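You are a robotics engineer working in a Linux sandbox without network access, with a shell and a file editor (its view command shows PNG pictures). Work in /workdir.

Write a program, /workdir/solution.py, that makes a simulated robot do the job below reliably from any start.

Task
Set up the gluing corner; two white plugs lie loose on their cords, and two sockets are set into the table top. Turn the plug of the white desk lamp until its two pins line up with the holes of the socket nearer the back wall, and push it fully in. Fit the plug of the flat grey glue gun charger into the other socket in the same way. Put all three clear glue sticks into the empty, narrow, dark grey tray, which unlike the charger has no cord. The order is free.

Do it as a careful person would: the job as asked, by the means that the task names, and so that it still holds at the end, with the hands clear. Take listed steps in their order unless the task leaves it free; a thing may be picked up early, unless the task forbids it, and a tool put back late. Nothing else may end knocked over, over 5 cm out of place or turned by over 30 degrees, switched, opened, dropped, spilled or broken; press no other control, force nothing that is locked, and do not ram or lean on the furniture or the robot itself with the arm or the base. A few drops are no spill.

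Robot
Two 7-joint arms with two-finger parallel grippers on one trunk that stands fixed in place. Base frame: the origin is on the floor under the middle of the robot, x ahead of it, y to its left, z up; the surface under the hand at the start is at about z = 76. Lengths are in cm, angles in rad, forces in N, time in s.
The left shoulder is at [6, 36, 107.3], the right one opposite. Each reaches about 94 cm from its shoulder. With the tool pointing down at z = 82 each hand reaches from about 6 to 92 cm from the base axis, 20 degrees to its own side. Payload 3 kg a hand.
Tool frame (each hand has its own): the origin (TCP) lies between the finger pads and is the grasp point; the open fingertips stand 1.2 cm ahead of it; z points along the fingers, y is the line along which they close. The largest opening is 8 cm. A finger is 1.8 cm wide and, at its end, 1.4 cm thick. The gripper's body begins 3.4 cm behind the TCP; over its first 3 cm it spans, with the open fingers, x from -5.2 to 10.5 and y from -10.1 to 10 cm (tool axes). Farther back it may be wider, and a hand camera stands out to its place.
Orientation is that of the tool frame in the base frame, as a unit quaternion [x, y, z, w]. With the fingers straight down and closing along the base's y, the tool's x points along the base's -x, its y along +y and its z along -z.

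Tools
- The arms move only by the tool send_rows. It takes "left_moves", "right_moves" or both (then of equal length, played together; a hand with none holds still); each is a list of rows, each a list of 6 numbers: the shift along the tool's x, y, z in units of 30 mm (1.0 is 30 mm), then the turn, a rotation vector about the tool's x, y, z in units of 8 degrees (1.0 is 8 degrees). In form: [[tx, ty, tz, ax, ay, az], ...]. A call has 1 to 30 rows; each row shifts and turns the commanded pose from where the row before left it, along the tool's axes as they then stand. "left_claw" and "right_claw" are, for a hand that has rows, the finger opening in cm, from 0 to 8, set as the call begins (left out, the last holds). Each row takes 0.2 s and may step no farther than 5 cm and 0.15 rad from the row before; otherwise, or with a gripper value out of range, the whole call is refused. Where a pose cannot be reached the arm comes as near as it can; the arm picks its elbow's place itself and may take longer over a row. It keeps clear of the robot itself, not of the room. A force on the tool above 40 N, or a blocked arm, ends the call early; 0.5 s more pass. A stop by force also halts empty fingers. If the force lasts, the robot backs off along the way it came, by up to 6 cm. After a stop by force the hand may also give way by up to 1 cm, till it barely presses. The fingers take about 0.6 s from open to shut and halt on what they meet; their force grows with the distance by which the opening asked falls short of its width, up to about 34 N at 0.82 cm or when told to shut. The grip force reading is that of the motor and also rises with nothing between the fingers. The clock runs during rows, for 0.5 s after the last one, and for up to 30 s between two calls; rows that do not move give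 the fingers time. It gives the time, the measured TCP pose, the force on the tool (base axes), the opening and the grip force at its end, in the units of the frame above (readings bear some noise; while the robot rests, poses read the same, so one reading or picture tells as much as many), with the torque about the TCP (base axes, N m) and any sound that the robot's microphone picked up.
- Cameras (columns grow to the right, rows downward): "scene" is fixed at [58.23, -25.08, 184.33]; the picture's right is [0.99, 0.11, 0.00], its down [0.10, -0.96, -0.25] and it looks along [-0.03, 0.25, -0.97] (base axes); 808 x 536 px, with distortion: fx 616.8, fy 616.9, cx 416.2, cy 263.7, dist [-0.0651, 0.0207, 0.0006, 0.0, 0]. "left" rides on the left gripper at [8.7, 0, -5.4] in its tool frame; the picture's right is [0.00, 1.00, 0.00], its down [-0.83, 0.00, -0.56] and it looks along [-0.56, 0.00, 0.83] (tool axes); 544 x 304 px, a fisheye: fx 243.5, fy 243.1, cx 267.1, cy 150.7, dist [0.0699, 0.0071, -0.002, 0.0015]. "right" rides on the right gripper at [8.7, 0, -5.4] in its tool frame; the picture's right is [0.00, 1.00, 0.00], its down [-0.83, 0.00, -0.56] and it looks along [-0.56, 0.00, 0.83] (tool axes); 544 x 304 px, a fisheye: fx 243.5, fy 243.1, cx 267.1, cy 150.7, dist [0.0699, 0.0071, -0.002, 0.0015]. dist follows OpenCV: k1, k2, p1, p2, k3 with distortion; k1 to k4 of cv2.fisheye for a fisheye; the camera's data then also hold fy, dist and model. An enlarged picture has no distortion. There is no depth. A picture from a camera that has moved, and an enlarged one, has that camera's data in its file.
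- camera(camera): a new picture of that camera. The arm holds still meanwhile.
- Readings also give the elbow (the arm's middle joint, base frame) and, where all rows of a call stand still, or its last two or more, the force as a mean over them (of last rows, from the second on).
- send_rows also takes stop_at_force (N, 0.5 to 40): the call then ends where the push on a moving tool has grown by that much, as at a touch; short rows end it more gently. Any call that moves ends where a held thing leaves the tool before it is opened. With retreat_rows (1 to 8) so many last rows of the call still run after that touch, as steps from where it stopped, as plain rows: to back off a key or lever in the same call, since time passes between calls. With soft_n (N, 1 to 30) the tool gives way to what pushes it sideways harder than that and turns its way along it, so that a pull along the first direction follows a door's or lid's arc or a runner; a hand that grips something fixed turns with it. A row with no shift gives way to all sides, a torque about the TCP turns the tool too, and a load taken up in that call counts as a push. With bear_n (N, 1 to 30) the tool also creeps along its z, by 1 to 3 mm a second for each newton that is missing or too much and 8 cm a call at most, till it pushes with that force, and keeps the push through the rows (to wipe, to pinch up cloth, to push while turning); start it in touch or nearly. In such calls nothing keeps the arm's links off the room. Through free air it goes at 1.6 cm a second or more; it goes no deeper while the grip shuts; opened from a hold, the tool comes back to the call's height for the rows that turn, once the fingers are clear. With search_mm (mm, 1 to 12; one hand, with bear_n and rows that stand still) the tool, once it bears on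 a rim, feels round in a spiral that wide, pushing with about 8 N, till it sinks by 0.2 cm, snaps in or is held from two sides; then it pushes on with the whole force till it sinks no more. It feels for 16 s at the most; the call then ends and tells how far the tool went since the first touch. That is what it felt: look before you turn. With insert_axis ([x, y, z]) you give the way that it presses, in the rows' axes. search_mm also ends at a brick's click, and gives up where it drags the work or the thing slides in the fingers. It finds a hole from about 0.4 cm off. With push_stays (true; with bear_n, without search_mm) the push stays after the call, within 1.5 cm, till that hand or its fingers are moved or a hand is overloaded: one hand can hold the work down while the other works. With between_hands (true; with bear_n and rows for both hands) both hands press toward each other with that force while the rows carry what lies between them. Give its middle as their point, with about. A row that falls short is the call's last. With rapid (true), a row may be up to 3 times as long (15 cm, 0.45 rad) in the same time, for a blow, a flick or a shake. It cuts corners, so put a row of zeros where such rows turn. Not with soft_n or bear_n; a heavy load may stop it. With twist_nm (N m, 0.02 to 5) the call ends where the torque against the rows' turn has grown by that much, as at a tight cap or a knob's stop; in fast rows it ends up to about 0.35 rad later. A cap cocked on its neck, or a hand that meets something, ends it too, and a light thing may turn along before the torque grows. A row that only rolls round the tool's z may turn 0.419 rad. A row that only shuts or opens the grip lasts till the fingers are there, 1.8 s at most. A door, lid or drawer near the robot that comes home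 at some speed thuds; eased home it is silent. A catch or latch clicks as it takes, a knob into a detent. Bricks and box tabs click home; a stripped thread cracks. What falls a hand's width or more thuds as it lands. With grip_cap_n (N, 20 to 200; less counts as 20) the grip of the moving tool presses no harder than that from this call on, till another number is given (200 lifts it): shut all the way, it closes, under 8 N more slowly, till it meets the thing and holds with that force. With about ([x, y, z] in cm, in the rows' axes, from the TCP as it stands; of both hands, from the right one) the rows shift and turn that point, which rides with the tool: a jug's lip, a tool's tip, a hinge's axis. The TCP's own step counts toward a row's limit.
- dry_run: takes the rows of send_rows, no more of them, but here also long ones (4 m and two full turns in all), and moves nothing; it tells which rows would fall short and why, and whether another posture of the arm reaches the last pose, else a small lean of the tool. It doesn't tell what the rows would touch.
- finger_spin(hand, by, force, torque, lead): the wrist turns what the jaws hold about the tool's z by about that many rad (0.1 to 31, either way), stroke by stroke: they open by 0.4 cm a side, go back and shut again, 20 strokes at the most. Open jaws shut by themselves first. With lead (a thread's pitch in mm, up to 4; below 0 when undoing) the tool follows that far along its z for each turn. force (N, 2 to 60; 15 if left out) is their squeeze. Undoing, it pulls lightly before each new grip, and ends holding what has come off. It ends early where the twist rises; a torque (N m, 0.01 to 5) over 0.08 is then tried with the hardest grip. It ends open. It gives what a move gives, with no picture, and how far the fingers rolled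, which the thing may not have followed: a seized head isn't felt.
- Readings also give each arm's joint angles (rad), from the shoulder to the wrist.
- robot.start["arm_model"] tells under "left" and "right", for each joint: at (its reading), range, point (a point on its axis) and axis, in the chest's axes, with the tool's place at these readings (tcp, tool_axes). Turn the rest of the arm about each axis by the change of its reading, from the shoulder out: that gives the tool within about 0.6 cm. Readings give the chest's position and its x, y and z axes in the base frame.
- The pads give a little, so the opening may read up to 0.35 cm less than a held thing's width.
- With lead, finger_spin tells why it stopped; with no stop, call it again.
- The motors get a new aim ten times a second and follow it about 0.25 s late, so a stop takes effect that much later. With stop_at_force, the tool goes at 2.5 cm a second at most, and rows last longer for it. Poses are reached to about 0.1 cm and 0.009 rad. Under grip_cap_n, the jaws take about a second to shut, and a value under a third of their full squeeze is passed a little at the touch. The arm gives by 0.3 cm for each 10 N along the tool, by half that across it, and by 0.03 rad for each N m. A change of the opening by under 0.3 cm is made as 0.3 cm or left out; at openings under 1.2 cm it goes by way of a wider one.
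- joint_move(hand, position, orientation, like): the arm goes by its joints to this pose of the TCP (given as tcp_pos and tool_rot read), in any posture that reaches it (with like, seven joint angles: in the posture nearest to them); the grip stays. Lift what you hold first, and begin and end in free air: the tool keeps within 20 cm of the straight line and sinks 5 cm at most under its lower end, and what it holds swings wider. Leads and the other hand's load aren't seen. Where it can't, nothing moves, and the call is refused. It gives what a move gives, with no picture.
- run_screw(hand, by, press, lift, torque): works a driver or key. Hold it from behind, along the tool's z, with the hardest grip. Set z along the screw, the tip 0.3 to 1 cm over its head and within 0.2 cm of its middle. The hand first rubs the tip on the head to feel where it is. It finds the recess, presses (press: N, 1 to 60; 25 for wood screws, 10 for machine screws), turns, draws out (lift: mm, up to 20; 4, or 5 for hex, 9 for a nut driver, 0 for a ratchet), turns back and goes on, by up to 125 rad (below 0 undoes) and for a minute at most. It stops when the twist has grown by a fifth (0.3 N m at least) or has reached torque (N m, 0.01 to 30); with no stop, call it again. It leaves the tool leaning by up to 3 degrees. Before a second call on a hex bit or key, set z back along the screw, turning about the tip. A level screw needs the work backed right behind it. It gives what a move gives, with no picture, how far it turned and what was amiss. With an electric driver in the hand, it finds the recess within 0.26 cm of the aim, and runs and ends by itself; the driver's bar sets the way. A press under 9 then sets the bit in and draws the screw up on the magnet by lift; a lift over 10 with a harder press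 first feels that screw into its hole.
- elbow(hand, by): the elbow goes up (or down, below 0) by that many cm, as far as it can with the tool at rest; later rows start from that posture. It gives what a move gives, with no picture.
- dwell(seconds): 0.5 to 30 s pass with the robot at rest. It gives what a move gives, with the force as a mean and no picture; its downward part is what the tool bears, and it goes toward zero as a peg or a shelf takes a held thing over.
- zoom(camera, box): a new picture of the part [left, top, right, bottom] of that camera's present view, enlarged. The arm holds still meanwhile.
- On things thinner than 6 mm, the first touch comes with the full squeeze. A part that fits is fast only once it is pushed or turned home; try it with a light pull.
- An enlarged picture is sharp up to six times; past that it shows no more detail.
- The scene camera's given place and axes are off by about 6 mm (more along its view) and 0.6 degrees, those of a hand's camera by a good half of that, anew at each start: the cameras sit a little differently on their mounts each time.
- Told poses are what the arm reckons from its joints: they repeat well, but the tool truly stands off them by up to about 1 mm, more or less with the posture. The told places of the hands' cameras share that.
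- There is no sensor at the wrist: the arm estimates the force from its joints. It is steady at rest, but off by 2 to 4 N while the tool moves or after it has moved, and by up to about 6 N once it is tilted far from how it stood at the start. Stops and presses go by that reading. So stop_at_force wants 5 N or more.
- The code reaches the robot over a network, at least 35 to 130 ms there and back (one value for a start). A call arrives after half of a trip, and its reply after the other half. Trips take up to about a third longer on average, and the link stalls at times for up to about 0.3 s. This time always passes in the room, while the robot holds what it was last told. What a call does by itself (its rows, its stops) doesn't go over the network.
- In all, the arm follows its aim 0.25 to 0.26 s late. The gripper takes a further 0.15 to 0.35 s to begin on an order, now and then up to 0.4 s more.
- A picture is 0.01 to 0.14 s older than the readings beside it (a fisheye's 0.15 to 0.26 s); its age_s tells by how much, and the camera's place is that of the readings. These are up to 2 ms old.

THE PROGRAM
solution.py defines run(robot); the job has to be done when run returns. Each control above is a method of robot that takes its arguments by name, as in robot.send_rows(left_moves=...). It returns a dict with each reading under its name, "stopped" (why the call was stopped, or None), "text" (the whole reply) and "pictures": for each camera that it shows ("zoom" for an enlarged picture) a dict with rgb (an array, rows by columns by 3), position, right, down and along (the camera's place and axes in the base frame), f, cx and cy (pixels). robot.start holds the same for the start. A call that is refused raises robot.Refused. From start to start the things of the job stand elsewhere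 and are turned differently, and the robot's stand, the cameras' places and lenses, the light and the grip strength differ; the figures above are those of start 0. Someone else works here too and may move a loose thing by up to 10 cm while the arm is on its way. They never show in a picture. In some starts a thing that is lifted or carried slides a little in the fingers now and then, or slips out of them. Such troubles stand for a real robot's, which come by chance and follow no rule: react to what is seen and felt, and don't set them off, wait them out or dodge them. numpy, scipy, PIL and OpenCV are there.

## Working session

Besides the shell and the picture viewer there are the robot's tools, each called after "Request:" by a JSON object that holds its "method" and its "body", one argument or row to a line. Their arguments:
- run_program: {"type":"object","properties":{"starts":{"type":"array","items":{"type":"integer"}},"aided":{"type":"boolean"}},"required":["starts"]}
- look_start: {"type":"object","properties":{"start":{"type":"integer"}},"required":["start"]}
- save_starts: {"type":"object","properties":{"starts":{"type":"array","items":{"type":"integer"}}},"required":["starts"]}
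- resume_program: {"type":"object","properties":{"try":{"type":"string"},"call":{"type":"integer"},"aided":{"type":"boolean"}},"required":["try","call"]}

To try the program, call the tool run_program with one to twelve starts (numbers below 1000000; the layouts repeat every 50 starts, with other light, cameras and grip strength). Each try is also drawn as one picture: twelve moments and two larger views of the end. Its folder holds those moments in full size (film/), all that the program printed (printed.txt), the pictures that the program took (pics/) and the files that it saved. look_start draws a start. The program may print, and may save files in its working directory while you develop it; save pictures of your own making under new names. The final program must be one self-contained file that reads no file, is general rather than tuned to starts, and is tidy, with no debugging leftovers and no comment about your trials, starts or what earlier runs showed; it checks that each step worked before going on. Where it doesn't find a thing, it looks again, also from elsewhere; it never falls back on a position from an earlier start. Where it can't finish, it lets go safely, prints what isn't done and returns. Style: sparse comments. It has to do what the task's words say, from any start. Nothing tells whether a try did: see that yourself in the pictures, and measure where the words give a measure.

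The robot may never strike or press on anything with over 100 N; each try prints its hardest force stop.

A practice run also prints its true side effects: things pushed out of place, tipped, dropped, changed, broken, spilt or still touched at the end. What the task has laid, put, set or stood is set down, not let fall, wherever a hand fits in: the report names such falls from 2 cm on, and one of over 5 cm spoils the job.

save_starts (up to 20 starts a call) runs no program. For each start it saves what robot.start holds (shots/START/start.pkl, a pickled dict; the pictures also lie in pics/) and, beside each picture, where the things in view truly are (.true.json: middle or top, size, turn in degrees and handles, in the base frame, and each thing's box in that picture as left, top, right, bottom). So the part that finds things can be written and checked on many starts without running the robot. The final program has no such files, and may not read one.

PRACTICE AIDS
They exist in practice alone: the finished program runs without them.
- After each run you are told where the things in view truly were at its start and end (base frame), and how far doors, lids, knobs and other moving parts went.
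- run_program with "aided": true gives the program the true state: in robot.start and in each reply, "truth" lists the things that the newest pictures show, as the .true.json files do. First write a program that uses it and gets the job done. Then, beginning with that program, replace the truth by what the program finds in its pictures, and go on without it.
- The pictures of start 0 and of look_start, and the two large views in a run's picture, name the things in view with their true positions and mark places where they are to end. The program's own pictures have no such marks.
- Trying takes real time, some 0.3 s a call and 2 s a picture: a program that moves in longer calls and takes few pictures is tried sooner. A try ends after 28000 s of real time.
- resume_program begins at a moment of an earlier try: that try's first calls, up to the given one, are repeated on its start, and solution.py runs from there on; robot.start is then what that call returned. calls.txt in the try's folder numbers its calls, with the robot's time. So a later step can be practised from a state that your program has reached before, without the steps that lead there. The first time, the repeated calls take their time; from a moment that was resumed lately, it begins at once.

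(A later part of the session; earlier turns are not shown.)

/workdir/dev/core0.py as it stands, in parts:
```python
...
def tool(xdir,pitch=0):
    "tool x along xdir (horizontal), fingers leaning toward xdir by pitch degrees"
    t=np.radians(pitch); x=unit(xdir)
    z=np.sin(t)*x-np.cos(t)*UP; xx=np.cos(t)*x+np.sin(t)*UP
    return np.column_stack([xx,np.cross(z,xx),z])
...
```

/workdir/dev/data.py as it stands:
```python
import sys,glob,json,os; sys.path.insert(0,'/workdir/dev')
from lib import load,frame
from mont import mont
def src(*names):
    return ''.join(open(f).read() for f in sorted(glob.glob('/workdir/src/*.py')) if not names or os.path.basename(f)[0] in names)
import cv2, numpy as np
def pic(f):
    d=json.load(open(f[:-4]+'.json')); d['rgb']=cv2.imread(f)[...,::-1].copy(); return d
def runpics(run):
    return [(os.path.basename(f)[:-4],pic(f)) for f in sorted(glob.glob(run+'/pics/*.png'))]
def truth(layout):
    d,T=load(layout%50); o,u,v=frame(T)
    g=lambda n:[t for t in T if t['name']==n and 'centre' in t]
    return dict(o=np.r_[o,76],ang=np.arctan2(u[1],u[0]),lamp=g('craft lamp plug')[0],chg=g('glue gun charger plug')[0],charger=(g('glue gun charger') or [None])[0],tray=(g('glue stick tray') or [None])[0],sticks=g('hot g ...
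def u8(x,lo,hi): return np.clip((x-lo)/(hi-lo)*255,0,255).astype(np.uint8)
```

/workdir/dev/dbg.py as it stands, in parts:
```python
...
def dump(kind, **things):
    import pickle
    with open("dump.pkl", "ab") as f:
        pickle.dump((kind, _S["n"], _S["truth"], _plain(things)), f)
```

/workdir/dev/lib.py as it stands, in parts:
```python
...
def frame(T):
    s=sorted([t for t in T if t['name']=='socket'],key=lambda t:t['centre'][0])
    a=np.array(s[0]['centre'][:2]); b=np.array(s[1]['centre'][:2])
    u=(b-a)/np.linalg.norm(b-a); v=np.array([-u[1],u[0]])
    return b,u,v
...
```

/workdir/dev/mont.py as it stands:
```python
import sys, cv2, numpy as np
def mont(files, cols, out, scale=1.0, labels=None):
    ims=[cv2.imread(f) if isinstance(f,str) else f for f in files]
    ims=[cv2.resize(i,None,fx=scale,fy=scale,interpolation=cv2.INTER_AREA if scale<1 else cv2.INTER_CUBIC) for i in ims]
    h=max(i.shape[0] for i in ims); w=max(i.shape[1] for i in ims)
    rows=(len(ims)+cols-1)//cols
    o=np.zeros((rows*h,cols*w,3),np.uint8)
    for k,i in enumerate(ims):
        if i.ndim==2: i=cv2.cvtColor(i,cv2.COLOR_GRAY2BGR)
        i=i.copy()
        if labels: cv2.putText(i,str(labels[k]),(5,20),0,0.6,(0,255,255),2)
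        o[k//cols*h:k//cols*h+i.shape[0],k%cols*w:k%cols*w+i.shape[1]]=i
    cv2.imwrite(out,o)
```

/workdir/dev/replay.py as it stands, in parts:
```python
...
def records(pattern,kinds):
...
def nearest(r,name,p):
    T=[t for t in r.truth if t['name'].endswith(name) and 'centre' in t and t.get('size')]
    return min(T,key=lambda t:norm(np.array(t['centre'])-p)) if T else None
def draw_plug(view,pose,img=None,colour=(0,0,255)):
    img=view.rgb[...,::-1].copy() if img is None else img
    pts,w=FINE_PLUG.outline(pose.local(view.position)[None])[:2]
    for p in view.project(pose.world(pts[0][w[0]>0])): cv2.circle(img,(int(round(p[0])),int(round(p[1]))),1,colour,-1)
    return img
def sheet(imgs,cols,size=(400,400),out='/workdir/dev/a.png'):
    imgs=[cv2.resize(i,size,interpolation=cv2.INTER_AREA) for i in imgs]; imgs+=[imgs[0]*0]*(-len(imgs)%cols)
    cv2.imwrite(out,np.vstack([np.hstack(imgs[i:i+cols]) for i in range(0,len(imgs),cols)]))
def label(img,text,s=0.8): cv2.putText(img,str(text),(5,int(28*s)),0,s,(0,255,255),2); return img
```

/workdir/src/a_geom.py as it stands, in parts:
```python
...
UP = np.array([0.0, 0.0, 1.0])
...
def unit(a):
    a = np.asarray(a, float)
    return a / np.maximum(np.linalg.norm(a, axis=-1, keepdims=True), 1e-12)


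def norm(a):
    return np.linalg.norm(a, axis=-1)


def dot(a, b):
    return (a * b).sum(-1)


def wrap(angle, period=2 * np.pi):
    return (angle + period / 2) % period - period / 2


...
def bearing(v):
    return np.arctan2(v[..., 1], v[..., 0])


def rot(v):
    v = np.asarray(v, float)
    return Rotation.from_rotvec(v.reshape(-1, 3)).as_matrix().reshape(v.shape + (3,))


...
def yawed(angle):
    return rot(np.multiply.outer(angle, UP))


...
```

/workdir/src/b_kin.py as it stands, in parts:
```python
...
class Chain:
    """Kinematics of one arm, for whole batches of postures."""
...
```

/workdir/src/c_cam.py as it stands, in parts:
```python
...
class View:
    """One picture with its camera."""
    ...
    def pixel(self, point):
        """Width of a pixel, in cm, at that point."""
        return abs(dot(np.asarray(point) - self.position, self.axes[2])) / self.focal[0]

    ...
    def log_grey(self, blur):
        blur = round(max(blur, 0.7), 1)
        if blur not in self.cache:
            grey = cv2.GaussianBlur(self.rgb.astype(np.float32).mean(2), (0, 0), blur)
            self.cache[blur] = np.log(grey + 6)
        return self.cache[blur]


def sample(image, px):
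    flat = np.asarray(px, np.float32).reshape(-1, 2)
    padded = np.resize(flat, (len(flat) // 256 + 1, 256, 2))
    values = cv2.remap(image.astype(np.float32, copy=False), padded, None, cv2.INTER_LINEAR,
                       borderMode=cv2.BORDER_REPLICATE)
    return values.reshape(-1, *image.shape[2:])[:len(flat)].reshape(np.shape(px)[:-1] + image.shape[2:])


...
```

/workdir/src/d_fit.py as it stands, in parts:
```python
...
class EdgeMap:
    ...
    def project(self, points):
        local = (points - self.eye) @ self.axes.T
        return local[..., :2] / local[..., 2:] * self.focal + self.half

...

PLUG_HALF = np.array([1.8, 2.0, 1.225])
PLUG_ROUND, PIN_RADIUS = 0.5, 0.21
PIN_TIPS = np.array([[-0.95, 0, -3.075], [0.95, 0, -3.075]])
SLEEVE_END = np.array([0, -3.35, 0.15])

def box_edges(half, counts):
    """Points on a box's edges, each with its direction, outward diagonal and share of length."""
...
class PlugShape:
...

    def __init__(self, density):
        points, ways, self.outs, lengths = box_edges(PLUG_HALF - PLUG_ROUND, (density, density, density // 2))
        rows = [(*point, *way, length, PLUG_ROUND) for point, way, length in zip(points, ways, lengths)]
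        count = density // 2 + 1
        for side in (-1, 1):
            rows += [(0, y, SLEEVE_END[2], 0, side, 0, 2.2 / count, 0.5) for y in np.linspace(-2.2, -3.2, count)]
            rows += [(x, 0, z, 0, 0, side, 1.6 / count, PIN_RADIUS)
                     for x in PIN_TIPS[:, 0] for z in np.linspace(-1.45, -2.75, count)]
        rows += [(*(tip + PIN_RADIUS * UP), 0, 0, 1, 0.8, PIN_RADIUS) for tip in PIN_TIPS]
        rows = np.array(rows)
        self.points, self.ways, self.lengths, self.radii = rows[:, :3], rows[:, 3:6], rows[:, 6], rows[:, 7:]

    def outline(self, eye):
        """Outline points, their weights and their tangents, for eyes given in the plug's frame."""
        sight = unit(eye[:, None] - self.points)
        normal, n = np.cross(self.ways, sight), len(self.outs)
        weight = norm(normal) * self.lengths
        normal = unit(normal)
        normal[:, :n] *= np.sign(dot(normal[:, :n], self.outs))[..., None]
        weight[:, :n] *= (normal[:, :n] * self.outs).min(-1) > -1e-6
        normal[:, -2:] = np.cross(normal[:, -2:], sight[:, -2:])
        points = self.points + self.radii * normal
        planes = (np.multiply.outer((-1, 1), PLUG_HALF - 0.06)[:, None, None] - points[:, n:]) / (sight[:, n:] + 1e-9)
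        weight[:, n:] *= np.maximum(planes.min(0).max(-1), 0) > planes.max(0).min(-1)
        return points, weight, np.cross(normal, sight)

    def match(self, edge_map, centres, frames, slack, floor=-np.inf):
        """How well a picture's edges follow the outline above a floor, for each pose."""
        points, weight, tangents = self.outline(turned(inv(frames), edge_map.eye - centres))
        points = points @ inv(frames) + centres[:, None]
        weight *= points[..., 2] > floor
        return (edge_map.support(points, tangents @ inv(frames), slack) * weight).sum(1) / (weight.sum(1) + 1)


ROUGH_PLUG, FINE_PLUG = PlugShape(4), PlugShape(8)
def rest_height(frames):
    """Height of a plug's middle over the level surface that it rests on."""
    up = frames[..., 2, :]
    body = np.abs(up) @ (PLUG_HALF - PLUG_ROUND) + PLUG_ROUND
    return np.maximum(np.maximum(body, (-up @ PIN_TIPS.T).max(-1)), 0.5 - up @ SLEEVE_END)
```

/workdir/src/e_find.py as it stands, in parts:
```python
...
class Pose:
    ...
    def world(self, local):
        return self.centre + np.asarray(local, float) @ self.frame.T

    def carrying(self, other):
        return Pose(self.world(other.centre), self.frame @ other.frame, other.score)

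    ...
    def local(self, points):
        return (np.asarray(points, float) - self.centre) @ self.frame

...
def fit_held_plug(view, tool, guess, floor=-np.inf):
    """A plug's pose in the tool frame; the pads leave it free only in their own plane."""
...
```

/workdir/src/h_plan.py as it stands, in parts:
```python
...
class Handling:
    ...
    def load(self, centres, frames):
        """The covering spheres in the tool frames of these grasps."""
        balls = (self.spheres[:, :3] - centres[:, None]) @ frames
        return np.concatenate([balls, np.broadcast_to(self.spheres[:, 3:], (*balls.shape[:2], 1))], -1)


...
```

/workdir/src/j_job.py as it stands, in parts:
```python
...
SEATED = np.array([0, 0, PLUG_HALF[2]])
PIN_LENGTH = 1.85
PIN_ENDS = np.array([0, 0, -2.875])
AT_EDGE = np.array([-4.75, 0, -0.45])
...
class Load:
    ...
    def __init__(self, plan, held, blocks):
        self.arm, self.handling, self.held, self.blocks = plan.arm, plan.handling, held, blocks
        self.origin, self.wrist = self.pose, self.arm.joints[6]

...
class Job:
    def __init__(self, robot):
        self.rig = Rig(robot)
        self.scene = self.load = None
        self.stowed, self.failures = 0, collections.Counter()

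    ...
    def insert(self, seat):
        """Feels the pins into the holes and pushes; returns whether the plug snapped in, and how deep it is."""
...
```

```bash
cd /workdir/dev && cat > t_geo.py <<'E'
from replay import *
rows=[]
for i in range(50):
    T=truth(i); sh=np.array([6,-36,0]); o=T['o']; tb=Pose(o,yawed(T['ang']))
    m=T['start']['arm_model']['right']; ch=Chain(m,np.array(T['start']['chest position'])); sh=ch.shoulder
    d=norm((o-sh)[:2]); a=np.degrees(wrap(T['ang']-bearing(o-sh)))
    def P(t): 
        c=np.array(t['centre']); l=tb.local(c); return '(%3.0f,%3.0f) d%3.0f y%4.0f t%2d'%(l[0],l[1],norm((c-sh)[:2]),np.degrees(wrap(np.radians(t['yaw'])-T['ang'])),t['tilt'])
    rows.append((d,'%2d d %.1f a %3.0f | %s | %s'%(i,d,a,P(T['lamp']),P(T['chg']))))
for d,r in sorted(rows,reverse=True): print(r)
E
python3 t_geo.py
```

```text
49 d 91.3 a  -8 | (-17, 22) d 81 y -87 t24 | (-24,  8) d 70 y 171 t 1
29 d 91.0 a  -7 | ( -7, 12) d 86 y -15 t 1 | (-17,  6) d 76 y -79 t 0
10 d 90.7 a  -5 | (-19, 24) d 79 y  31 t 1 | (-49,  9) d 45 y 168 t 8
46 d 90.5 a  -6 | (-12,  7) d 80 y 166 t 0 | (-38, -5) d 52 y-122 t12
 5 d 90.5 a -10 | ( -8,  4) d 83 y-104 t25 | (-26, 20) d 73 y 166 t 8
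12 d 90.3 a -12 | ( -5, 13) d 89 y -54 t 1 | (-39, -5) d 51 y -20 t 8
 4 d 90.2 a  -6 | ( -8,  3) d 82 y  34 t 2 | (-14, 13) d 79 y-111 t 9
43 d 90.0 a -13 | (-17, 13) d 78 y   5 t 1 | (-12,  7) d 80 y  21 t 0
40 d 89.9 a  -9 | (-15,  7) d 77 y-129 t10 | (-44, -1) d 46 y-143 t11
32 d 89.7 a -15 | (  4, 10) d 96 y -66 t 2 | ( -9,  6) d 83 y  58 t 1
20 d 89.5 a  -6 | ( -8,  3) d 82 y-156 t10 | (-20,  7) d 71 y  29 t 2
 0 d 89.3 a -12 | (-21, 20) d 77 y-161 t36 | (-30, -3) d 59 y 163 t 1
30 d 89.2 a -14 | ( -9, 12) d 84 y -21 t 0 | (-36, -6) d 53 y 154 t 1
42 d 89.0 a -13 | (-18, 21) d 81 y  80 t 1 | (-21,  8) d 72 y -40 t12
14 d 88.8 a  -8 | (-21, 17) d 73 y -26 t36 | (-33,  8) d 58 y 158 t 1
31 d 88.6 a  -9 | (-17, 29) d 82 y  57 t 2 | (-45,  1) d 45 y 144 t 1
 1 d 88.3 a -42 | ( -7, 10) d 90 y-137 t 9 | (-47,  2) d 64 y  31 t12
27 d 87.7 a  -8 | (-15, 10) d 75 y 112 t 0 | (-12, -6) d 75 y  54 t 5
33 d 87.6 a  -2 | (-19, 25) d 74 y -22 t 3 | (-42, -2) d 46 y -43 t 6
21 d 87.5 a -14 | (-19, 17) d 77 y-171 t11 | (-11, -5) d 76 y-173 t 1
13 d 86.9 a  -9 | (-15, 14) d 76 y 119 t 0 | (-44,  1) d 44 y  44 t 6
25 d 86.8 a  -6 | ( -5, 11) d 84 y-125 t 0 | (-25, 17) d 67 y-102 t 6
39 d 86.5 a -10 | ( -9, -1) d 77 y-121 t38 | (-18, 20) d 76 y  99 t 0
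34 d 86.5 a -43 | (-19,  7) d 79 y-157 t15 | (-39, -1) d 63 y 147 t 0
48 d 85.8 a  -8 | (-13, -7) d 72 y  85 t 2 | (-12,  3) d 74 y  47 t29
 2 d 85.7 a -14 | (  0,  8) d 88 y-151 t 1 | (-11, -4) d 74 y 102 t 1
22 d 85.2 a  -6 | (-11,  6) d 76 y 149 t 1 | (-41,  6) d 46 y  68 t 1
 7 d 85.2 a -37 | ( -8,  0) d 79 y-161 t 0 | (-19, 21) d 87 y  41 t 4
36 d 85.1 a  -9 | (-13,  3) d 73 y -95 t15 | (-16, 16) d 74 y-117 t 0
47 d 84.9 a  -8 | ( -7, 12) d 81 y  -9 t 1 | (-23, 10) d 65 y  36 t10
28 d 84.6 a -33 | (-17, 24) d 88 y  18 t 0 | (-51, 15) d 64 y-106 t13
17 d 84.6 a  -7 | (-25, 16) d 65 y 102 t 2 | (-44, -1) d 41 y -71 t17
16 d 84.5 a -40 | (-19, 14) d 82 y -81 t23 | (-39,  5) d 64 y  -4 t 0
 6 d 84.4 a -38 | ( -8,  3) d 80 y-179 t34 | (-23, 10) d 75 y  64 t 2
38 d 84.0 a -37 | (-22, 22) d 86 y  75 t 2 | (-19, 15) d 81 y 135 t 1
 9 d 83.3 a -33 | (  2,  9) d 90 y 163 t 0 | (-53,  5) d 53 y-107 t12
44 d 82.9 a -34 | ( -1, 12) d 89 y-166 t 1 | (-38,  8) d 62 y-168 t 4
 8 d 82.7 a -34 | (  3,  8) d 89 y -96 t 0 | (-19, -6) d 64 y 173 t 3
11 d 82.4 a -42 | (  0, 13) d 92 y 155 t 7 | (-17, 16) d 84 y 105 t 4
23 d 82.1 a -39 | (-12,  7) d 78 y-163 t 6 | (-42, 11) d 66 y  60 t 0
37 d 82.0 a -40 | ( -8,  2) d 77 y -67 t11 | (-19, 15) d 81 y-122 t 7
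26 d 81.6 a -40 | ( -6, 11) d 85 y -85 t 3 | (-14,  0) d 72 y-167 t 4
18 d 81.3 a -40 | (-24, 16) d 78 y  85 t 0 | (-10,  8) d 79 y-164 t 1
19 d 78.8 a -32 | ( -9,  7) d 76 y -29 t 4 | (-21, 15) d 73 y -40 t 7
45 d 77.9 a -27 | (  3, 13) d 87 y -21 t 1 | (-11,  1) d 69 y  71 t 4
24 d 77.8 a -32 | (-20, 21) d 77 y -41 t 0 | (-30,  7) d 60 y  52 t 1
41 d 77.7 a -31 | ( -8,  4) d 74 y -86 t11 | (-54, -5) d 37 y-177 t 2
 3 d 76.9 a -39 | (-25, 18) d 75 y  99 t 2 | (-40, 16) d 67 y 175 t14
35 d 76.7 a -33 | (  0, 11) d 84 y -12 t 0 | (-47, -2) d 44 y -56 t 4
15 d 76.1 a -31 | (-23, 16) d 69 y  21 t 3 | (-14,  8) d 70 y -84 t 0
```

```bash
cd /workdir/dev && cat > t_h2.py <<'E'
from replay import *
imgs=[]
for r in records('015_*',['held']):
    if (r.start,r.n) in ((29,75),(29,77),(29,215),(5,156),(5,91),(5,111)):
        h=fit_held_plug(r.view,r.tool,r.held,r.floor); p=r.tool.carrying(h); t=nearest(r,'plug',p.centre)
        imgs.append(label(draw_plug(r.view,p),'%d/%d tilt %.0f true %d s%.2f'%(r.start,r.n,np.degrees(p.tilt),t['tilt'],h.score)))
sheet(imgs,3,(530,530))
E
python3 t_h2.py
```

```text
(no output)
```

View /workdir/dev/a.png

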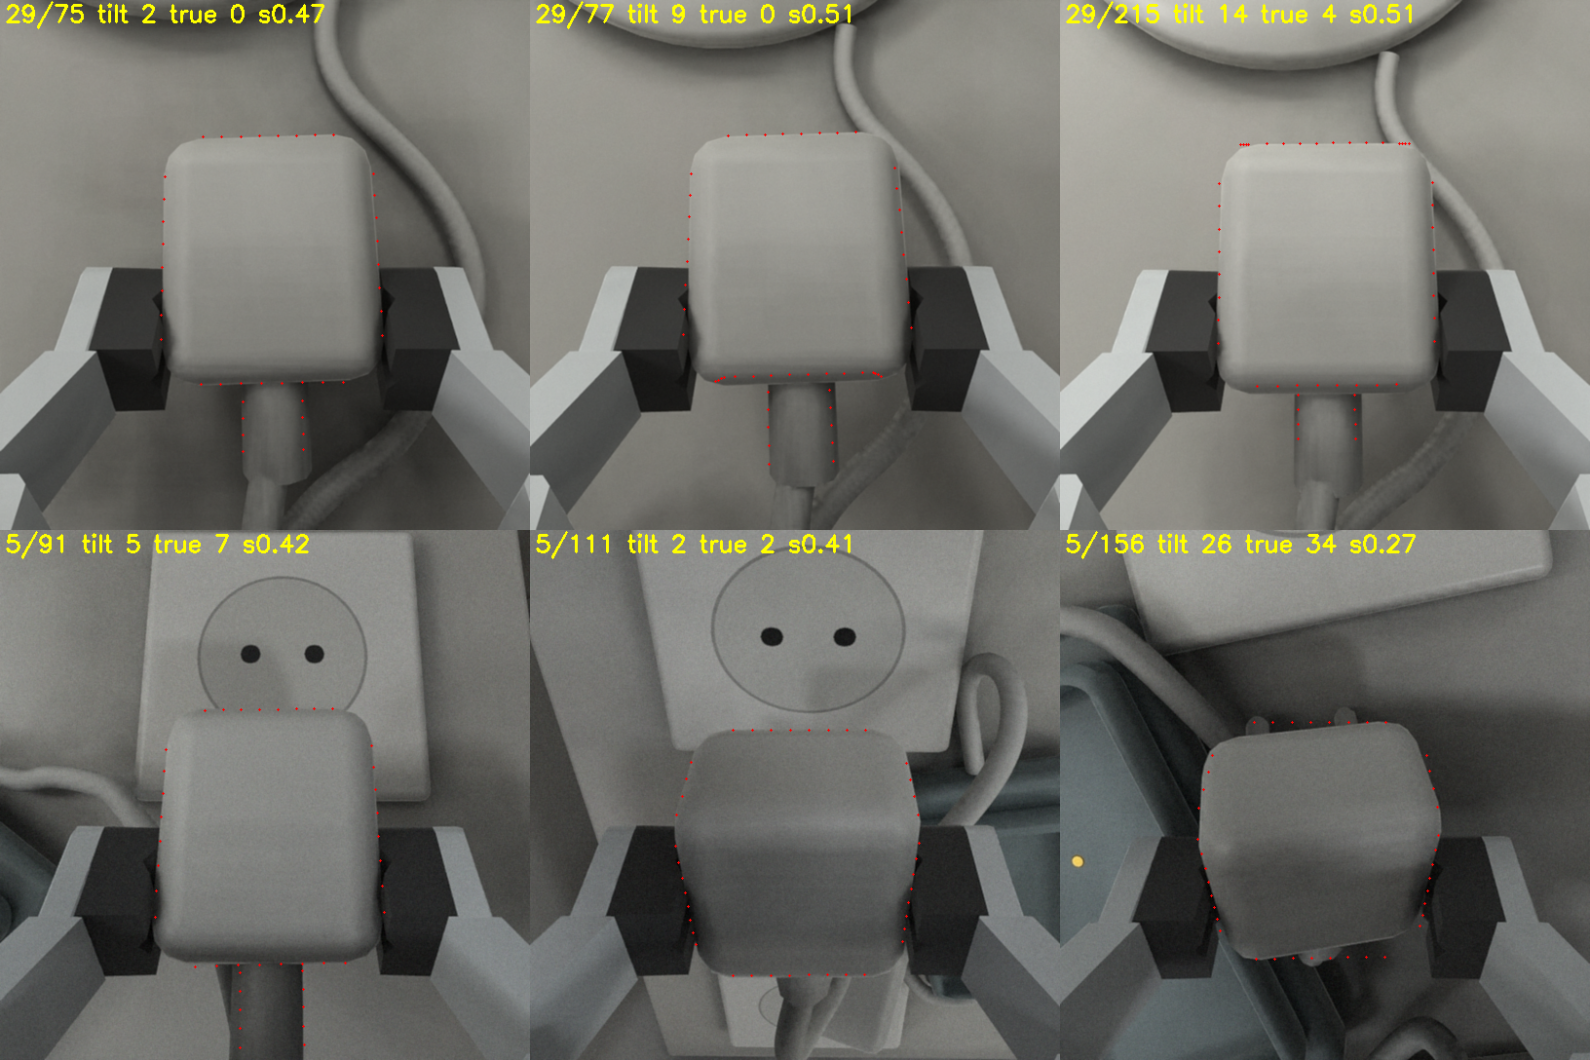

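```bash
cd /workdir/dev && cat > t_h3.py <<'E'
from replay import *
imgs=[]
for r in records('015_*',['held']):
    if (r.start,r.n) in ((29,77),(5,111)):
        im=r.view.rgb[...,::-1][110:430,110:430].astype(np.float32)
        g=cv2.GaussianBlur(im.mean(2),(0,0),1.0); gy,gx=np.gradient(np.log(g+6)); m=np.hypot(gx,gy)
        imgs+=[cv2.cvtColor(u8(np.sqrt(m),0.02,0.2),cv2.COLOR_GRAY2BGR)]
        print(r.view.focal,r.view.pixel(r.tool.centre))
sheet(imgs,2,(780,780))
E
python3 t_h3.py
```

```text
[575.8 575.8] 0.01590751904211077
[556. 556.] 0.015568233491729325
```

View /workdir/dev/a.png

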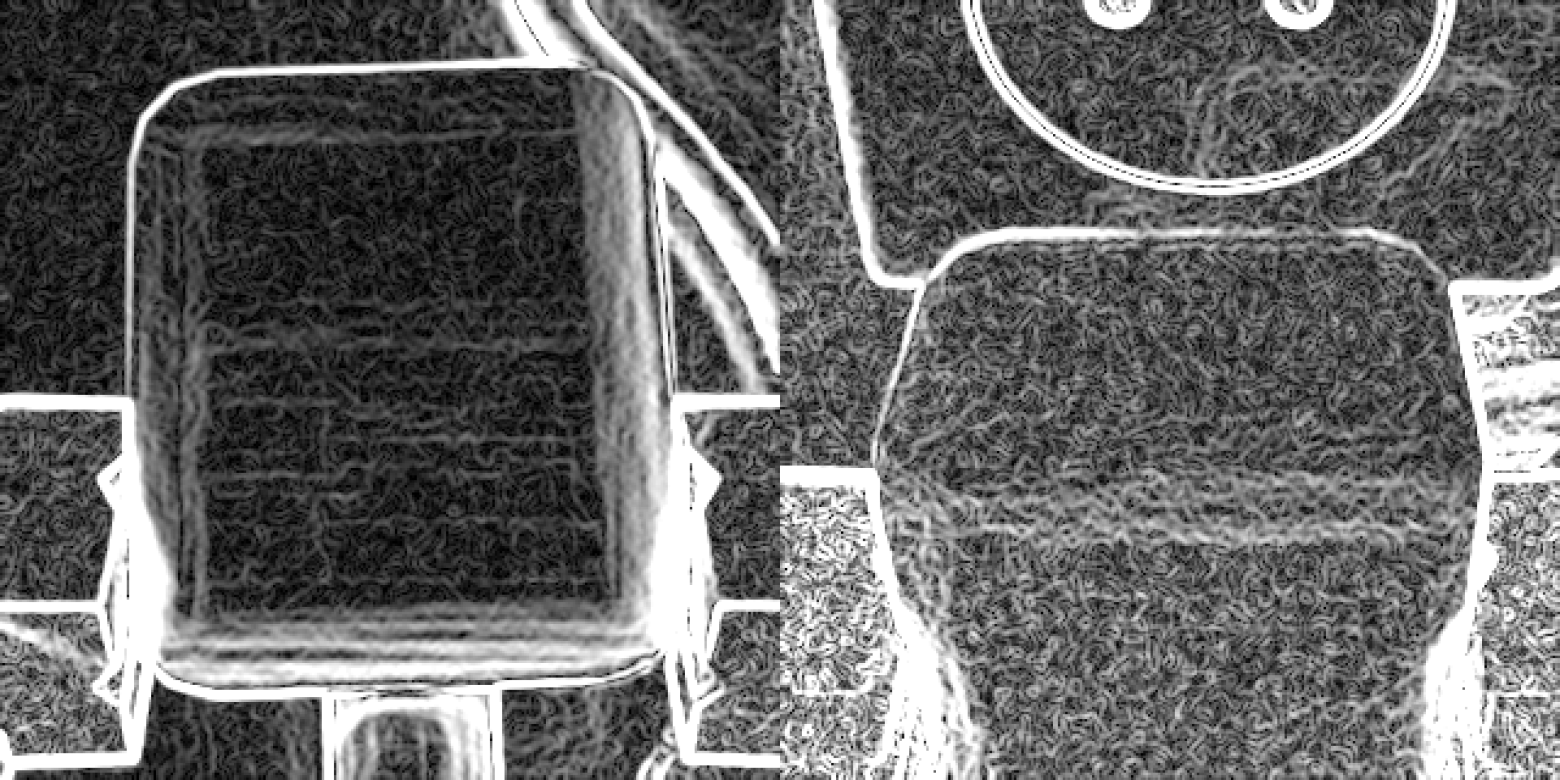

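```bash
cd /workdir/dev && ls ../runs | sed 's/_start.*//' | uniq -c | tail -4; cat > t_cal.py <<'E'
from replay import *
import pickle
def silhouette(eye,half,r,n=14,k=24):
    pts,ways,outs,L=box_edges(half-r,(n,n,n//2))
    sight=unit(eye-pts); nor=unit(np.cross(ways,sight)); nor*=np.sign(dot(nor,outs))[:,None]
    ok=(nor*outs).min(1)>-1e-6
    c=np.array(list(itertools.product((-1,1),repeat=3)),float); cp=c*(half-r); s=unit(eye-cp); a=unit(np.cross(s,[1,0,0])); b=np.cross(s,a)
    th=np.arange(k)*2*np.pi/k
    n2=(np.cos(th)[:,None,None]*a+np.sin(th)[:,None,None]*b); ok2=(n2*c).min(-1)>0
    base=np.r_[(pts/(half-r))[ok],np.broadcast_to(c,n2.shape)[ok2]]
    return base,np.r_[nor[ok],n2[ok2]]
def measure(view,P,N,reach):
    px=view.project(P); nn=unit(view.project(P+0.02*N)-px); tt=nn[:,::-1]*[1,-1]
    s=np.arange(-reach-4,reach+4.01,0.25)
    g=np.mean([sample(view.log_grey(0.7),px[:,None]+s[None,:,None]*nn[:,None]+t*tt[:,None]) for t in (-2,-1,0,1,2)],0)
    f=np.abs(ndimage.gaussian_filter1d(g,3,axis=1,order=1)); w=np.abs(ndimage.gaussian_filter1d(g,8,axis=1,order=1))
    resp=np.maximum(f-0.8*w,0)*4; sc=resp*np.exp(-0.5*(s/reach)**2)*(np.abs(s)<=reach)
    k=sc.argmax(1); st=resp[np.arange(len(k)),k]
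    return px+s[k][:,None]*nn,nn,st
if __name__=='__main__':
    R=[]
    for r in records('015_*',['held']):
        h=fit_held_plug(r.view,r.tool,r.held,r.floor); p=r.tool.carrying(h); t=nearest(r,'plug',p.centre)
        r.view.cache={}
        R.append((r.start,r.n,r.view,r.tool,r.held,r.floor,p,t))
    pickle.dump([(a,b,{k:v for k,v in vars(v).items()},(t.centre,t.frame),(h.centre,h.frame),f,(p.centre,p.frame,p.score),tr) for a,b,v,t,h,f,p,tr in R],open('held.pkl','wb'))
    print(len(R))
E
time python3 t_cal.py
```

```text
      1 012
      1 013
      4 014
      6 015
87
real	0m44.452s
user	0m43.613s
sys	0m1.136s
```

```bash
cd /workdir/dev && cat > t_cal2.py <<'E'
from t_cal import *
def loadheld():
    R=[]
    for a,b,v,t,h,f,p,tr in pickle.load(open('held.pkl','rb')):
        o=View.__new__(View); vars(o).update(v); R.append(types.SimpleNamespace(start=a,n=b,view=o,tool=Pose(*t),held=Pose(*h),floor=f,p=Pose(*p),t=tr))
    return R
def icp(r,p,half,rad,reaches=(8,5,3,2)):
    for reach in reaches:
        base,nor=silhouette(p.local(r.view.position),half,rad)
        P=p.world(base*(half-rad)+rad*nor); N=nor@p.frame.T
        q,nn,st=measure(r.view,P,N,reach)
        w=np.minimum(st/0.006,1)*(P[:,2]>r.floor)
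        def res(x,half=half,rad=rad,base=base,nor=nor,q=q,nn=nn,w=w,p=p):
            pp=Pose(p.centre+x[:3],p.frame@rot(x[3:6])); return dot(r.view.project(pp.world(base*(half-rad)+rad*nor))-q,nn)*w
        s=optimize.least_squares(res,np.zeros(6),loss='cauchy',f_scale=0.5,x_scale=[1,1,1,.3,.3,.3])
        p=Pose(p.centre+s.x[:3],p.frame@rot(s.x[3:]))
    e=res(s.x)/np.maximum(w,1e-6); p.score=(np.exp(-e**2/2/0.7**2)*w).mean()
    return p,(res,s.x)
if __name__=='__main__':
  R=[r for r in loadheld() if abs(np.degrees(r.p.tilt)-r.t['tilt'])<4]
  print(len(R)); half,rad=PLUG_HALF.copy(),0.5
  for it in range(5):
    fits=[]
    for r in R:
        r.p,f=icp(r,r.p,half,rad,(5,3,2)); fits.append(f)
    err=np.array([np.degrees(r.p.tilt)-r.t['tilt'] for r in R])
    print(half,round(rad,3),'score %.3f'%np.mean([r.p.score for r in R]),'err mean %.1f rms %.1f'%(err.mean(),err.std()))
    from scipy.sparse import lil_matrix
    def allres(z):
        return np.concatenate([f(z[3+6*i:9+6*i],np.r_[1.8,z[:2]],z[2]) for i,(f,_) in enumerate(fits)])
    z=np.r_[half[1:],rad,np.concatenate([x for _,x in fits])]
    ns=[len(f(x)) for f,x in fits]; S=lil_matrix((sum(ns),len(z))); S[:,:3]=1; o=0
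    for i,n in enumerate(ns): S[o:o+n,3+6*i:9+6*i]=1; o+=n
    s=optimize.least_squares(allres,z,jac_sparsity=S,loss='cauchy',f_scale=0.7,max_nfev=30)
    half,rad=np.r_[1.8,s.x[:2]],s.x[2]
E
time python3 t_cal2.py
```

```text
63
[1.8  2.   1.23] 0.5 score 0.650 err mean 0.6 rms 1.9
[1.8  2.   1.23] 0.523 score 0.663 err mean 0.7 rms 2.0
[1.8  2.   1.24] 0.544 score 0.677 err mean 0.8 rms 2.1
[1.8  2.   1.24] 0.555 score 0.687 err mean 0.8 rms 2.1
[1.8  2.   1.24] 0.564 score 0.696 err mean 0.7 rms 2.1
real	0m12.118s
user	0m12.194s
sys	0m0.120s
```

```bash
cd /workdir/dev && cat > t_cal3.py <<'E'
from t_cal2 import *
R0=loadheld()
R=[r for r in R0 if abs(np.degrees(r.p.tilt)-r.t['tilt'])<4]
for hz,rad in ((1.225,.5),(1.25,.55),(1.25,.6),(1.25,.65),(1.2,.6),(1.3,.6),(1.3,.65)):
    F=[icp(r,r.p,np.array([1.8,2,hz]),rad)[0] for r in R]
    err=np.array([np.degrees(f.tilt)-r.t['tilt'] for f,r in zip(F,R)])
    dz=np.array([f.world([0,0,-.925])-r.t['centre'] for f,r in zip(F,R)])
    print(hz,rad,'score %.3f'%np.mean([f.score for f in F]),'err mean %.1f rms %.1f'%(err.mean(),err.std()),dz.mean(0),dz.std(0))
E
time python3 t_cal3.py
```

```text
1.225 0.5 score 0.652 err mean 0.7 rms 2.0 [-0.01 -0.   -0.11] [0.16 0.11 0.06]
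1.25 0.55 score 0.668 err mean 0.8 rms 2.2 [-0.01 -0.01 -0.08] [0.13 0.1  0.05]
1.25 0.6 score 0.721 err mean 0.5 rms 1.7 [-0.01 -0.   -0.03] [0.1  0.08 0.06]
1.25 0.65 score 0.740 err mean 0.5 rms 1.7 [-0.01 -0.01  0.02] [0.08 0.08 0.06]
1.2 0.6 score 0.759 err mean -0.0 rms 1.4 [-0.02 -0.    0.01] [0.08 0.08 0.06]
1.3 0.6 score 0.674 err mean 1.8 rms 2.4 [ 0.   -0.01 -0.07] [0.11 0.09 0.06]
1.3 0.65 score 0.686 err mean 1.9 rms 2.1 [-0.   -0.01 -0.02] [0.08 0.08 0.08]
real	0m14.167s
user	0m14.310s
sys	0m0.056s
```

```bash
cd /workdir/dev && sed -i 's/^for hz,rad in .*/for hy,hz,rad in ((2,1.2,.65),(2,1.2,.7),(2,1.15,.6),(2,1.15,.65),(2.03,1.2,.65),(1.97,1.2,.65),(2,1.18,.63),(2,1.22,.68)):/; s/np.array(\[1.8,2,hz\])/np.array([1.8,hy,hz])/; s/print(hz/print(hy,hz/' t_cal3.py; python3 t_cal3.py
```

```text
2 1.2 0.65 score 0.754 err mean 0.4 rms 1.4 [-0.02 -0.01  0.07] [0.08 0.09 0.07]
2 1.2 0.7 score 0.721 err mean 0.4 rms 1.9 [-0.01 -0.01  0.12] [0.09 0.08 0.08]
2 1.15 0.6 score 0.696 err mean 0.4 rms 2.0 [-0.02 -0.01  0.06] [0.08 0.09 0.06]
2 1.15 0.65 score 0.699 err mean 0.6 rms 2.3 [-0.02 -0.01  0.1 ] [0.08 0.08 0.09]
2.03 1.2 0.65 score 0.727 err mean 0.8 rms 2.4 [-0.   -0.    0.05] [0.08 0.08 0.06]
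1.97 1.2 0.65 score 0.735 err mean 0.8 rms 2.2 [-0.02 -0.01  0.09] [0.09 0.08 0.08]
2 1.18 0.63 score 0.736 err mean 0.1 rms 1.7 [-0.02 -0.01  0.06] [0.07 0.08 0.07]
2 1.22 0.68 score 0.749 err mean 0.3 rms 1.5 [-0.02 -0.01  0.08] [0.07 0.08 0.07]
```

```bash
cd /workdir && python3 - <<'E'
import re
p='src/d_fit.py'; s=open(p).read()
s=s.replace("""PLUG_HALF = np.array([1.8, 2.0, 1.225])
PLUG_ROUND, PIN_RADIUS = 0.5, 0.21
PIN_TIPS = np.array([[-0.95, 0, -3.075], [0.95, 0, -3.075]])""","""PLUG_HALF = np.array([1.8, 2.0, 1.2])
PLUG_ROUND, PIN_RADIUS = 0.62, 0.21
PIN_TIPS = np.array([[-0.95, 0, -3.1], [0.95, 0, -3.1]])""")
a=s.index("    def __init__(self, density):"); b=s.index("    def match(self")
s=s[:a]+'''    def __init__(self, density):
        core = PLUG_HALF - PLUG_ROUND
        points, ways, outs, lengths = box_edges(core, (density, density, density // 2))
        rows = [(*point, *way, length, PLUG_ROUND) for point, way, length in zip(points, ways, lengths)]
        corners = np.repeat(list(itertools.product((-1, 1), repeat=3)), 3, 0)
        rows += [(*corner * core, *unit(corner * (1 + np.eye(3)[k % 3])), 0.25, PLUG_ROUND)
                 for k, corner in enumerate(corners)]
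        self.outs = np.concatenate([outs, corners])
        self.domed = np.arange(len(rows)) >= len(outs)
        count = density // 2 + 1
        for side in (-1, 1):
            rows += [(0, y, SLEEVE_END[2], 0, side, 0, 2.2 / count, SLEEVE_RADIUS) for y in np.linspace(-2.2, -3.2, count)]
            rows += [(x, 0, z, 0, 0, side, 1.6 / count, PIN_RADIUS)
                     for x in PIN_TIPS[:, 0] for z in np.linspace(-1.45, -2.75, count)]
        rows += [(*(tip + PIN_RADIUS * UP), 0, 0, -1, 0.8, PIN_RADIUS) for tip in PIN_TIPS]
        self.domed = np.r_[self.domed, np.arange(len(self.outs), len(rows)) >= len(rows) - 2]
        rows = np.array(rows)
        self.points, self.ways, self.lengths, self.radii = rows[:, :3], rows[:, 3:6], rows[:, 6], rows[:, 7:]

    def outline(self, eye):
        """Outline points, their weights and their tangents, for eyes given in the plug's frame."""
        sight = unit(eye[:, None] - self.points)
        normal, n = np.cross(self.ways, sight), len(self.outs)
        weight = norm(normal) * self.lengths
        normal = unit(normal)
        normal[:, self.domed] = np.cross(sight[:, self.domed], normal[:, self.domed])
        normal[:, :n] *= np.sign(dot(normal[:, :n], self.outs))[..., None]
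        weight[:, :n] *= (normal[:, :n] * self.outs).min(-1) > -1e-6
        points = self.points + self.radii * normal
        planes = (np.multiply.outer((-1, 1), PLUG_HALF - 0.06)[:, None, None] - points[:, n:]) / (sight[:, n:] + 1e-9)
        weight[:, n:] *= np.maximum(planes.min(0).max(-1), 0) > planes.max(0).min(-1)
        return points, weight, np.cross(normal, sight)

'''+s[b:]
s=s.replace("SLEEVE_END = np.array([0, -3.35, 0.15])","SLEEVE_END, SLEEVE_RADIUS = np.array([0, -3.35, 0.15]), 0.55")
s=s.replace("0.5 - up @ SLEEVE_END","SLEEVE_RADIUS - up @ SLEEVE_END")
open(p,'w').write(s)
p='src/j_job.py'; s=open(p).read()
s=s.replace("PIN_LENGTH = 1.85\nPIN_ENDS = np.array([0, 0, -2.875])","PIN_LENGTH = 1.9\nPIN_ENDS = np.array([0, 0, -2.9])").replace("-0.925","-0.95")
open(p,'w').write(s)
E
cd dev && cat > t_cal4.py <<'E'
from t_cal2 import *
from multiprocessing import Pool
R=loadheld()
def one(r):
    h=fit_held_plug(r.view,r.tool,r.held,r.floor); p=r.tool.carrying(h); q=icp(r,p,PLUG_HALF,PLUG_ROUND)[0]
    f=lambda p:(np.degrees(p.tilt)-r.t['tilt'],p.score,*(p.world([0,0,-.95])-r.t['centre']))
    return f(p)+f(q)
with Pool(2) as P: A=np.array(P.map(one,R))
for r,a in zip(R,A):
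    if max(abs(a[0]),abs(a[5]))>3.5 or np.abs(a[[2,3,4]]).max()>.25: print(r.start,r.n,r.t['tilt'],a)
print(A.mean(0),A.std(0),sep='\n')
E
OMP_NUM_THREADS=1 python3 t_cal4.py
```

```text
0 75 37 [-8.21  0.34 -0.1   0.32 -0.6  -9.3   0.64 -0.1   0.36 -0.7 ]
24 241 2 [17.23  0.44 -0.12  0.09 -0.25 17.19  0.57 -0.05  0.13 -0.17]
24 243 2 [17.94  0.46 -0.18  0.09 -0.31 20.12  0.56 -0.16 -0.02 -0.14]
24 254 10 [-5.9   0.38 -0.07  0.02 -0.14 -2.88  0.62 -0.08 -0.03 -0.  ]
24 261 15 [ 4.2   0.4   0.25 -0.24 -0.25  4.22  0.54  0.27 -0.23 -0.26]
24 263 16 [ 0.57  0.42  0.38 -0.32  0.34 -1.33  0.58  0.33 -0.29  0.27]
24 270 15 [ 4.32  0.39  0.24 -0.19 -0.17  6.76  0.57  0.32 -0.23 -0.04]
24 272 17 [-0.26  0.4   0.43 -0.37  0.41 -2.54  0.56  0.36 -0.33  0.32]
24 281 21 [-7.4   0.4   0.33 -0.29 -0.24 -5.89  0.56  0.32 -0.35 -0.21]
29 195 1 [ 0.3   0.42  0.26 -0.04 -0.13 -0.24  0.69  0.04 -0.03 -0.01]
5 158 34 [-6.99  0.22 -0.12 -0.18  0.08 -0.06  0.76 -0.08 -0.04  0.08]
[ 0.38  0.47 -0.01 -0.01 -0.02  0.31  0.75 -0.01 -0.01 -0.01]
[3.35 0.07 0.11 0.1  0.12 3.35 0.08 0.1  0.1  0.11]
```

```bash
cd /workdir && sed -n '/^\[236 /,/^\[250 /p' runs/015_start29/log.txt | cut -c1-260; grep -n "push\|press\|stopped" -A1 runs/015_start24/log.txt | cut -c1-170 | sed -n 1,200p | grep -v "^--" | tail -42
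```

```text
[236 363s]    stopped: stopped in row 4 (right hand): the force on the tool changed by as much as was asked; the commanded pose now l
[236 363s] touch 0.16 [1.18 0.61 1.67]
[237 367s]    stopped: stopped in row 2 (right hand): it sank and bears again, or is held from two sides; the commanded pose is now t
[237 367s]    text: the right tool went since the first touch: [-0.17, 0.02, -1.33]
[237 367s] search 1.51 [0.81 1.10 6.79]
[238 368s] push 78.92 [-4.78 -0.12 6.40] False
[239 370s] push 78.86 [-9.86 -1.48 11.94] False
[240 371s] push 78.83 [9.26 1.91 13.26] False
[241 373s]    text: heard: snap
[241 373s] push 78.45 [-16.73 -3.52 19.73] True
[242 374s]    stopped: stopped in row 5 (right hand): the force on the tool passed its limit at 43 N (the readings are from after the
[243 376s]    stopped: stopped in row 4 (right hand): the force on the tool passed its limit at 42 N (the readings are from after the
[243 376s]    text: right hand out of reach, approached as far as the arm can: row 3 (row 3: the arm is stretched; short by 0.4 cm and 0.0 rad)
[245 379s]    stopped: stopped in row 5 (right hand): the force on the tool passed its limit at 41 N (the readings are from after the
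[246 381s]    stopped: stopped in row 5 (right hand): the force on the tool passed its limit at 48 N (the readings are from after the
[247 382s]    stopped: stopped in row 4 (right hand): the force on the tool passed its limit at 46 N (the readings are from after the
[247 382s]    text: right hand out of reach, approached as far as the arm can: row 3 (row 3: the arm is stretched; short by 0.3 cm and 0.0 rad)
[248 382s] held [0.73 0.01 1.22] was [0.73 0.05 1.31] [0.29 -3.18 0.77] 0.56
[248 382s]       TRUTH craft lamp plug err [-0.05 -0.01 -0.08] z 77.30 yaw err -0.52 tilt 2.01 true 1
[248 382s] end 1.83 [-9.32 1.01 0.57] True
[259 393s] boxes ((0.76 0.48) (0.69 0.28) (0.44 0.46) (0.42 0.39) (0.32 0.28)) (0.32) (1.04 1.64 0.69 0.69 1.21)
[260 393s] plugs (((-20.00 -0.00) 1.00 -25.20 95.90 12.50 16.50) ((-0.00 0.00) 1.00 98.70 -49.70 20.00 19.50) ((5.00 -6.00) 0.64 -34.60 -136.90 21.50 18.00) ((1.00 28.00) 0.58 -21.70 -149.00 7.50 7.50))
[260 393s] windings {'lamp': -78, 'charger': -14}
[260 393s]       TRUTH craft lamp plug err [-0.09 -0.07 -0.10] z 77.30 yaw err -0.55 tilt 0.00 true 1
[260 393s]       TRUTH glue gun charger plug err [-0.03 -0.03 0.00] z 77.20 yaw err -0.55 tilt 0.00 true 1
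96:[113 174s] pressed [0.03 -0.14 0.66] False
97-[115 176s]       TRUTH craft lamp plug err [0.00 0.16 1.55] z 77.80
123:[142 221s] push 79.70 [-1.81 0.35 8.30] False
124:[143 222s] push 79.39 [-2.53 0.22 10.58] False
125:[144 224s] push 79.33 [-4.12 1.59 16.50] False
126:[145 225s] push 79.07 [-4.69 -0.69 19.88] False
127:[146 226s] push 78.76 [-1.46 -0.36 22.90] False
128-[147 228s]    text: heard: snap
129:[147 228s] push 78.63 [-2.87 -0.57 28.31] True
130-[151 232s] held [0.03 0.01 0.60] was [-0.09 0.05 0.65] [0.54 0.78 -0.60] 0.55
164:[189 291s] push 79.89 [-2.81 0.65 10.59] False
165:[190 292s] push 79.68 [-2.14 -0.41 10.22] False
166:[191 294s] push 79.54 [-1.65 0.66 14.73] False
167:[192 295s] push 79.45 [-3.59 0.49 20.69] False
168:[193 296s] push 79.32 [-3.30 -0.89 25.08] False
169:[194 298s] push 79.27 [-2.38 1.47 30.93] False
170:[195 299s] push 79.22 [-3.54 1.12 32.03] False
171:[196 300s] push 79.10 [1.27 0.88 31.92] False
172:[197 301s] push 79.10 [-1.10 0.17 34.24] False
173-[202 307s] held [-0.40 0.02 0.46] was [-0.49 0.06 0.63] [0.61 4.98 0.47] 0.47
176:[204 310s] press lean -30.00
177-[204 310s] travel right [83.04 -46.58 84.79] 0.77
179:[209 316s]    stopped: stopped in row 6 (right hand): the force on the tool changed by as much as was asked; the commanded pose now l
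180:[209 316s] press touch [0.10 -0.03 0.68] [-2.27 0.26 0.86]
181:[210 318s] push 81.47 [1.35 -0.20 6.83] False
182:[211 319s] push 81.41 [-1.19 0.79 13.00] False
183:[212 320s] push 81.36 [-0.45 -0.20 17.84] False
184:[213 322s] push 81.29 [-1.62 -0.57 22.64] False
185:[214 323s]    stopped: stopped in row 3 (right hand): the force on the tool passed its limit at 47 N (the readings are from after the
186:[214 323s] push 81.43 [-0.27 -0.94 5.36] False
187:[215 324s] push 81.42 [-1.51 -1.10 10.16] False
188:[216 326s] push 81.43 [-2.75 -1.51 16.64] False
189:[217 327s] push 81.32 [-3.36 -2.18 21.59] False
190:[218 328s] push 81.27 [-2.71 -1.65 27.35] False
191:[219 329s]    stopped: stopped in row 2 (right hand): the force on the tool passed its limit at 54 N (the readings are from after the
192:[219 329s] push 81.39 [-2.37 -1.04 4.36] False
193:[220 330s] push 81.39 [-3.46 -2.22 10.27] False
194:[221 332s] push 81.38 [-2.87 -1.79 16.39] False
195:[222 333s] push 81.35 [-2.21 -0.85 22.00] False
196:[223 335s] push 81.30 [-1.90 -1.08 26.30] False
197:[226 339s] pressed [0.29 -0.06 0.74] False
198-[228 340s]       TRUTH craft lamp plug err [-0.02 -0.01 1.45] z 77.90
```

```bash
cd /workdir && grep -n "" runs/015_start8/log.txt | sed -n 1,75p | grep -v TRUTH | cut -c1-230 | tail -28; python3 - <<'E'
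import sys; sys.path.insert(0,'dev')
from data import *
d=truth(8)['start']
for k in ('left','right'): print(d['arm_model'][k]['range'])
E
```

```text
48:[59 88s]    text: left hand out of reach, approached as far as the arm can: row 1 (row 1: joint 7 at its end (1 is at the shoulder); short by 0.7 cm and 0.105 rad)
49:[60 88s]    text: left hand out of reach, approached as far as the arm can: row 1 (row 1: joint 7 at its end (1 is at the shoulder); short by 0.7 cm and 0.105 rad)
50:[61 89s]    text: left hand out of reach, approached as far as the arm can: row 1 (row 1: joint 7 at its end (1 is at the shoulder); short by 0.7 cm and 0.105 rad)
51:[62 90s]    text: left hand out of reach, approached as far as the arm can: row 1 (row 1: joint 7 at its end (1 is at the shoulder); short by 0.7 cm and 0.105 rad)
52:[63 91s]    text: left hand out of reach, approached as far as the arm can: row 1 (row 1: joint 7 at its end (1 is at the shoulder); short by 0.7 cm and 0.105 rad)
53:[64 91s]    text: left hand out of reach, approached as far as the arm can: row 1 (row 1: joint 7 at its end (1 is at the shoulder); short by 0.7 cm and 0.105 rad)
54:[65 92s]    text: left hand out of reach, approached as far as the arm can: row 1 (row 1: joint 7 at its end (1 is at the shoulder); short by 0.7 cm and 0.105 rad)
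55:[66 93s]    text: left hand out of reach, approached as far as the arm can: row 1 (row 1: joint 7 at its end (1 is at the shoulder); short by 0.7 cm and 0.105 rad)
56:[67 94s]    text: left hand out of reach, approached as far as the arm can: row 1 (row 1: joint 7 at its end (1 is at the shoulder); short by 0.7 cm and 0.105 rad)
57:[68 94s]    text: left hand out of reach, approached as far as the arm can: row 1 (row 1: joint 7 at its end (1 is at the shoulder); short by 0.7 cm and 0.105 rad)
58:[69 95s]    text: left hand out of reach, approached as far as the arm can: row 1 (row 1: joint 7 at its end (1 is at the shoulder); short by 0.7 cm and 0.105 rad)
59:[70 96s]    text: left hand out of reach, approached as far as the arm can: row 1 (row 1: joint 7 at its end (1 is at the shoulder); short by 0.7 cm and 0.105 rad)
60:[71 97s]    text: left hand out of reach, approached as far as the arm can: row 1 (row 1: joint 7 at its end (1 is at the shoulder); short by 0.7 cm and 0.105 rad)
61:[72 97s]    text: left hand out of reach, approached as far as the arm can: row 1 (row 1: joint 7 at its end (1 is at the shoulder); short by 0.7 cm and 0.105 rad)
62:[73 98s]    text: left hand out of reach, approached as far as the arm can: row 1 (row 1: joint 7 at its end (1 is at the shoulder); short by 0.7 cm and 0.105 rad)
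63:[74 99s]    text: left hand out of reach, approached as far as the arm can: row 1 (row 1: joint 7 at its end (1 is at the shoulder); short by 0.7 cm and 0.105 rad)
64:[75 100s]    text: left hand out of reach, approached as far as the arm can: row 1 (row 1: joint 7 at its end (1 is at the shoulder); short by 0.7 cm and 0.105 rad)
65:[76 100s]    text: left hand out of reach, approached as far as the arm can: row 1 (row 1: joint 7 at its end (1 is at the shoulder); short by 0.7 cm and 0.105 rad)
66:[77 101s]    text: left hand out of reach, approached as far as the arm can: row 1 (row 1: joint 7 at its end (1 is at the shoulder); short by 0.7 cm and 0.105 rad)
67:[78 102s]    text: left hand out of reach, approached as far as the arm can: row 1 (row 1: joint 7 at its end (1 is at the shoulder); short by 0.7 cm and 0.105 rad)
68:[79 103s]    text: left hand out of reach, approached as far as the arm can: row 1 (row 1: joint 7 at its end (1 is at the shoulder); short by 0.7 cm and 0.105 rad)
69:[80 103s]    text: left hand out of reach, approached as far as the arm can: row 1 (row 1: joint 7 at its end (1 is at the shoulder); short by 0.7 cm and 0.105 rad)
70:[81 104s]    text: left hand out of reach, approached as far as the arm can: row 1 (row 1: joint 7 at its end (1 is at the shoulder); short by 0.7 cm and 0.105 rad)
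71:[82 105s]    text: left hand out of reach, approached as far as the arm can: row 1 (row 1: joint 7 at its end (1 is at the shoulder); short by 0.7 cm and 0.105 rad)
72:[83 106s]    text: left hand out of reach, approached as far as the arm can: row 1 (row 1: joint 7 at its end (1 is at the shoulder); short by 0.7 cm and 0.105 rad)
73:[84 106s]    text: left hand out of reach, approached as far as the arm can: row 1 (row 1: joint 7 at its end (1 is at the shoulder); short by 0.7 cm and 0.105 rad)
74:[85 107s]    text: left hand out of reach, approached as far as the arm can: row 1 (row 1: joint 7 at its end (1 is at the shoulder); short by 0.7 cm and 0.105 rad)
75:[86 108s]    text: left hand out of reach, approached as far as the arm can: row 1 (row 1: joint 7 at its end (1 is at the shoulder); short by 0.7 cm and 0.105 rad)
[[-2.86234, 2.86234], [-1.72788, 1.72788], [-2.86234, 2.86234], [0.10472, 3.03687], [-2.86234, 2.86234], [-0.57596, 3.12414], [-3.64774, 2.07694]]
[[-2.86234, 2.86234], [-1.72788, 1.72788], [-2.86234, 2.86234], [0.10472, 3.03687], [-2.86234, 2.86234], [-0.57596, 3.12414], [-3.64774, 2.07694]]
```

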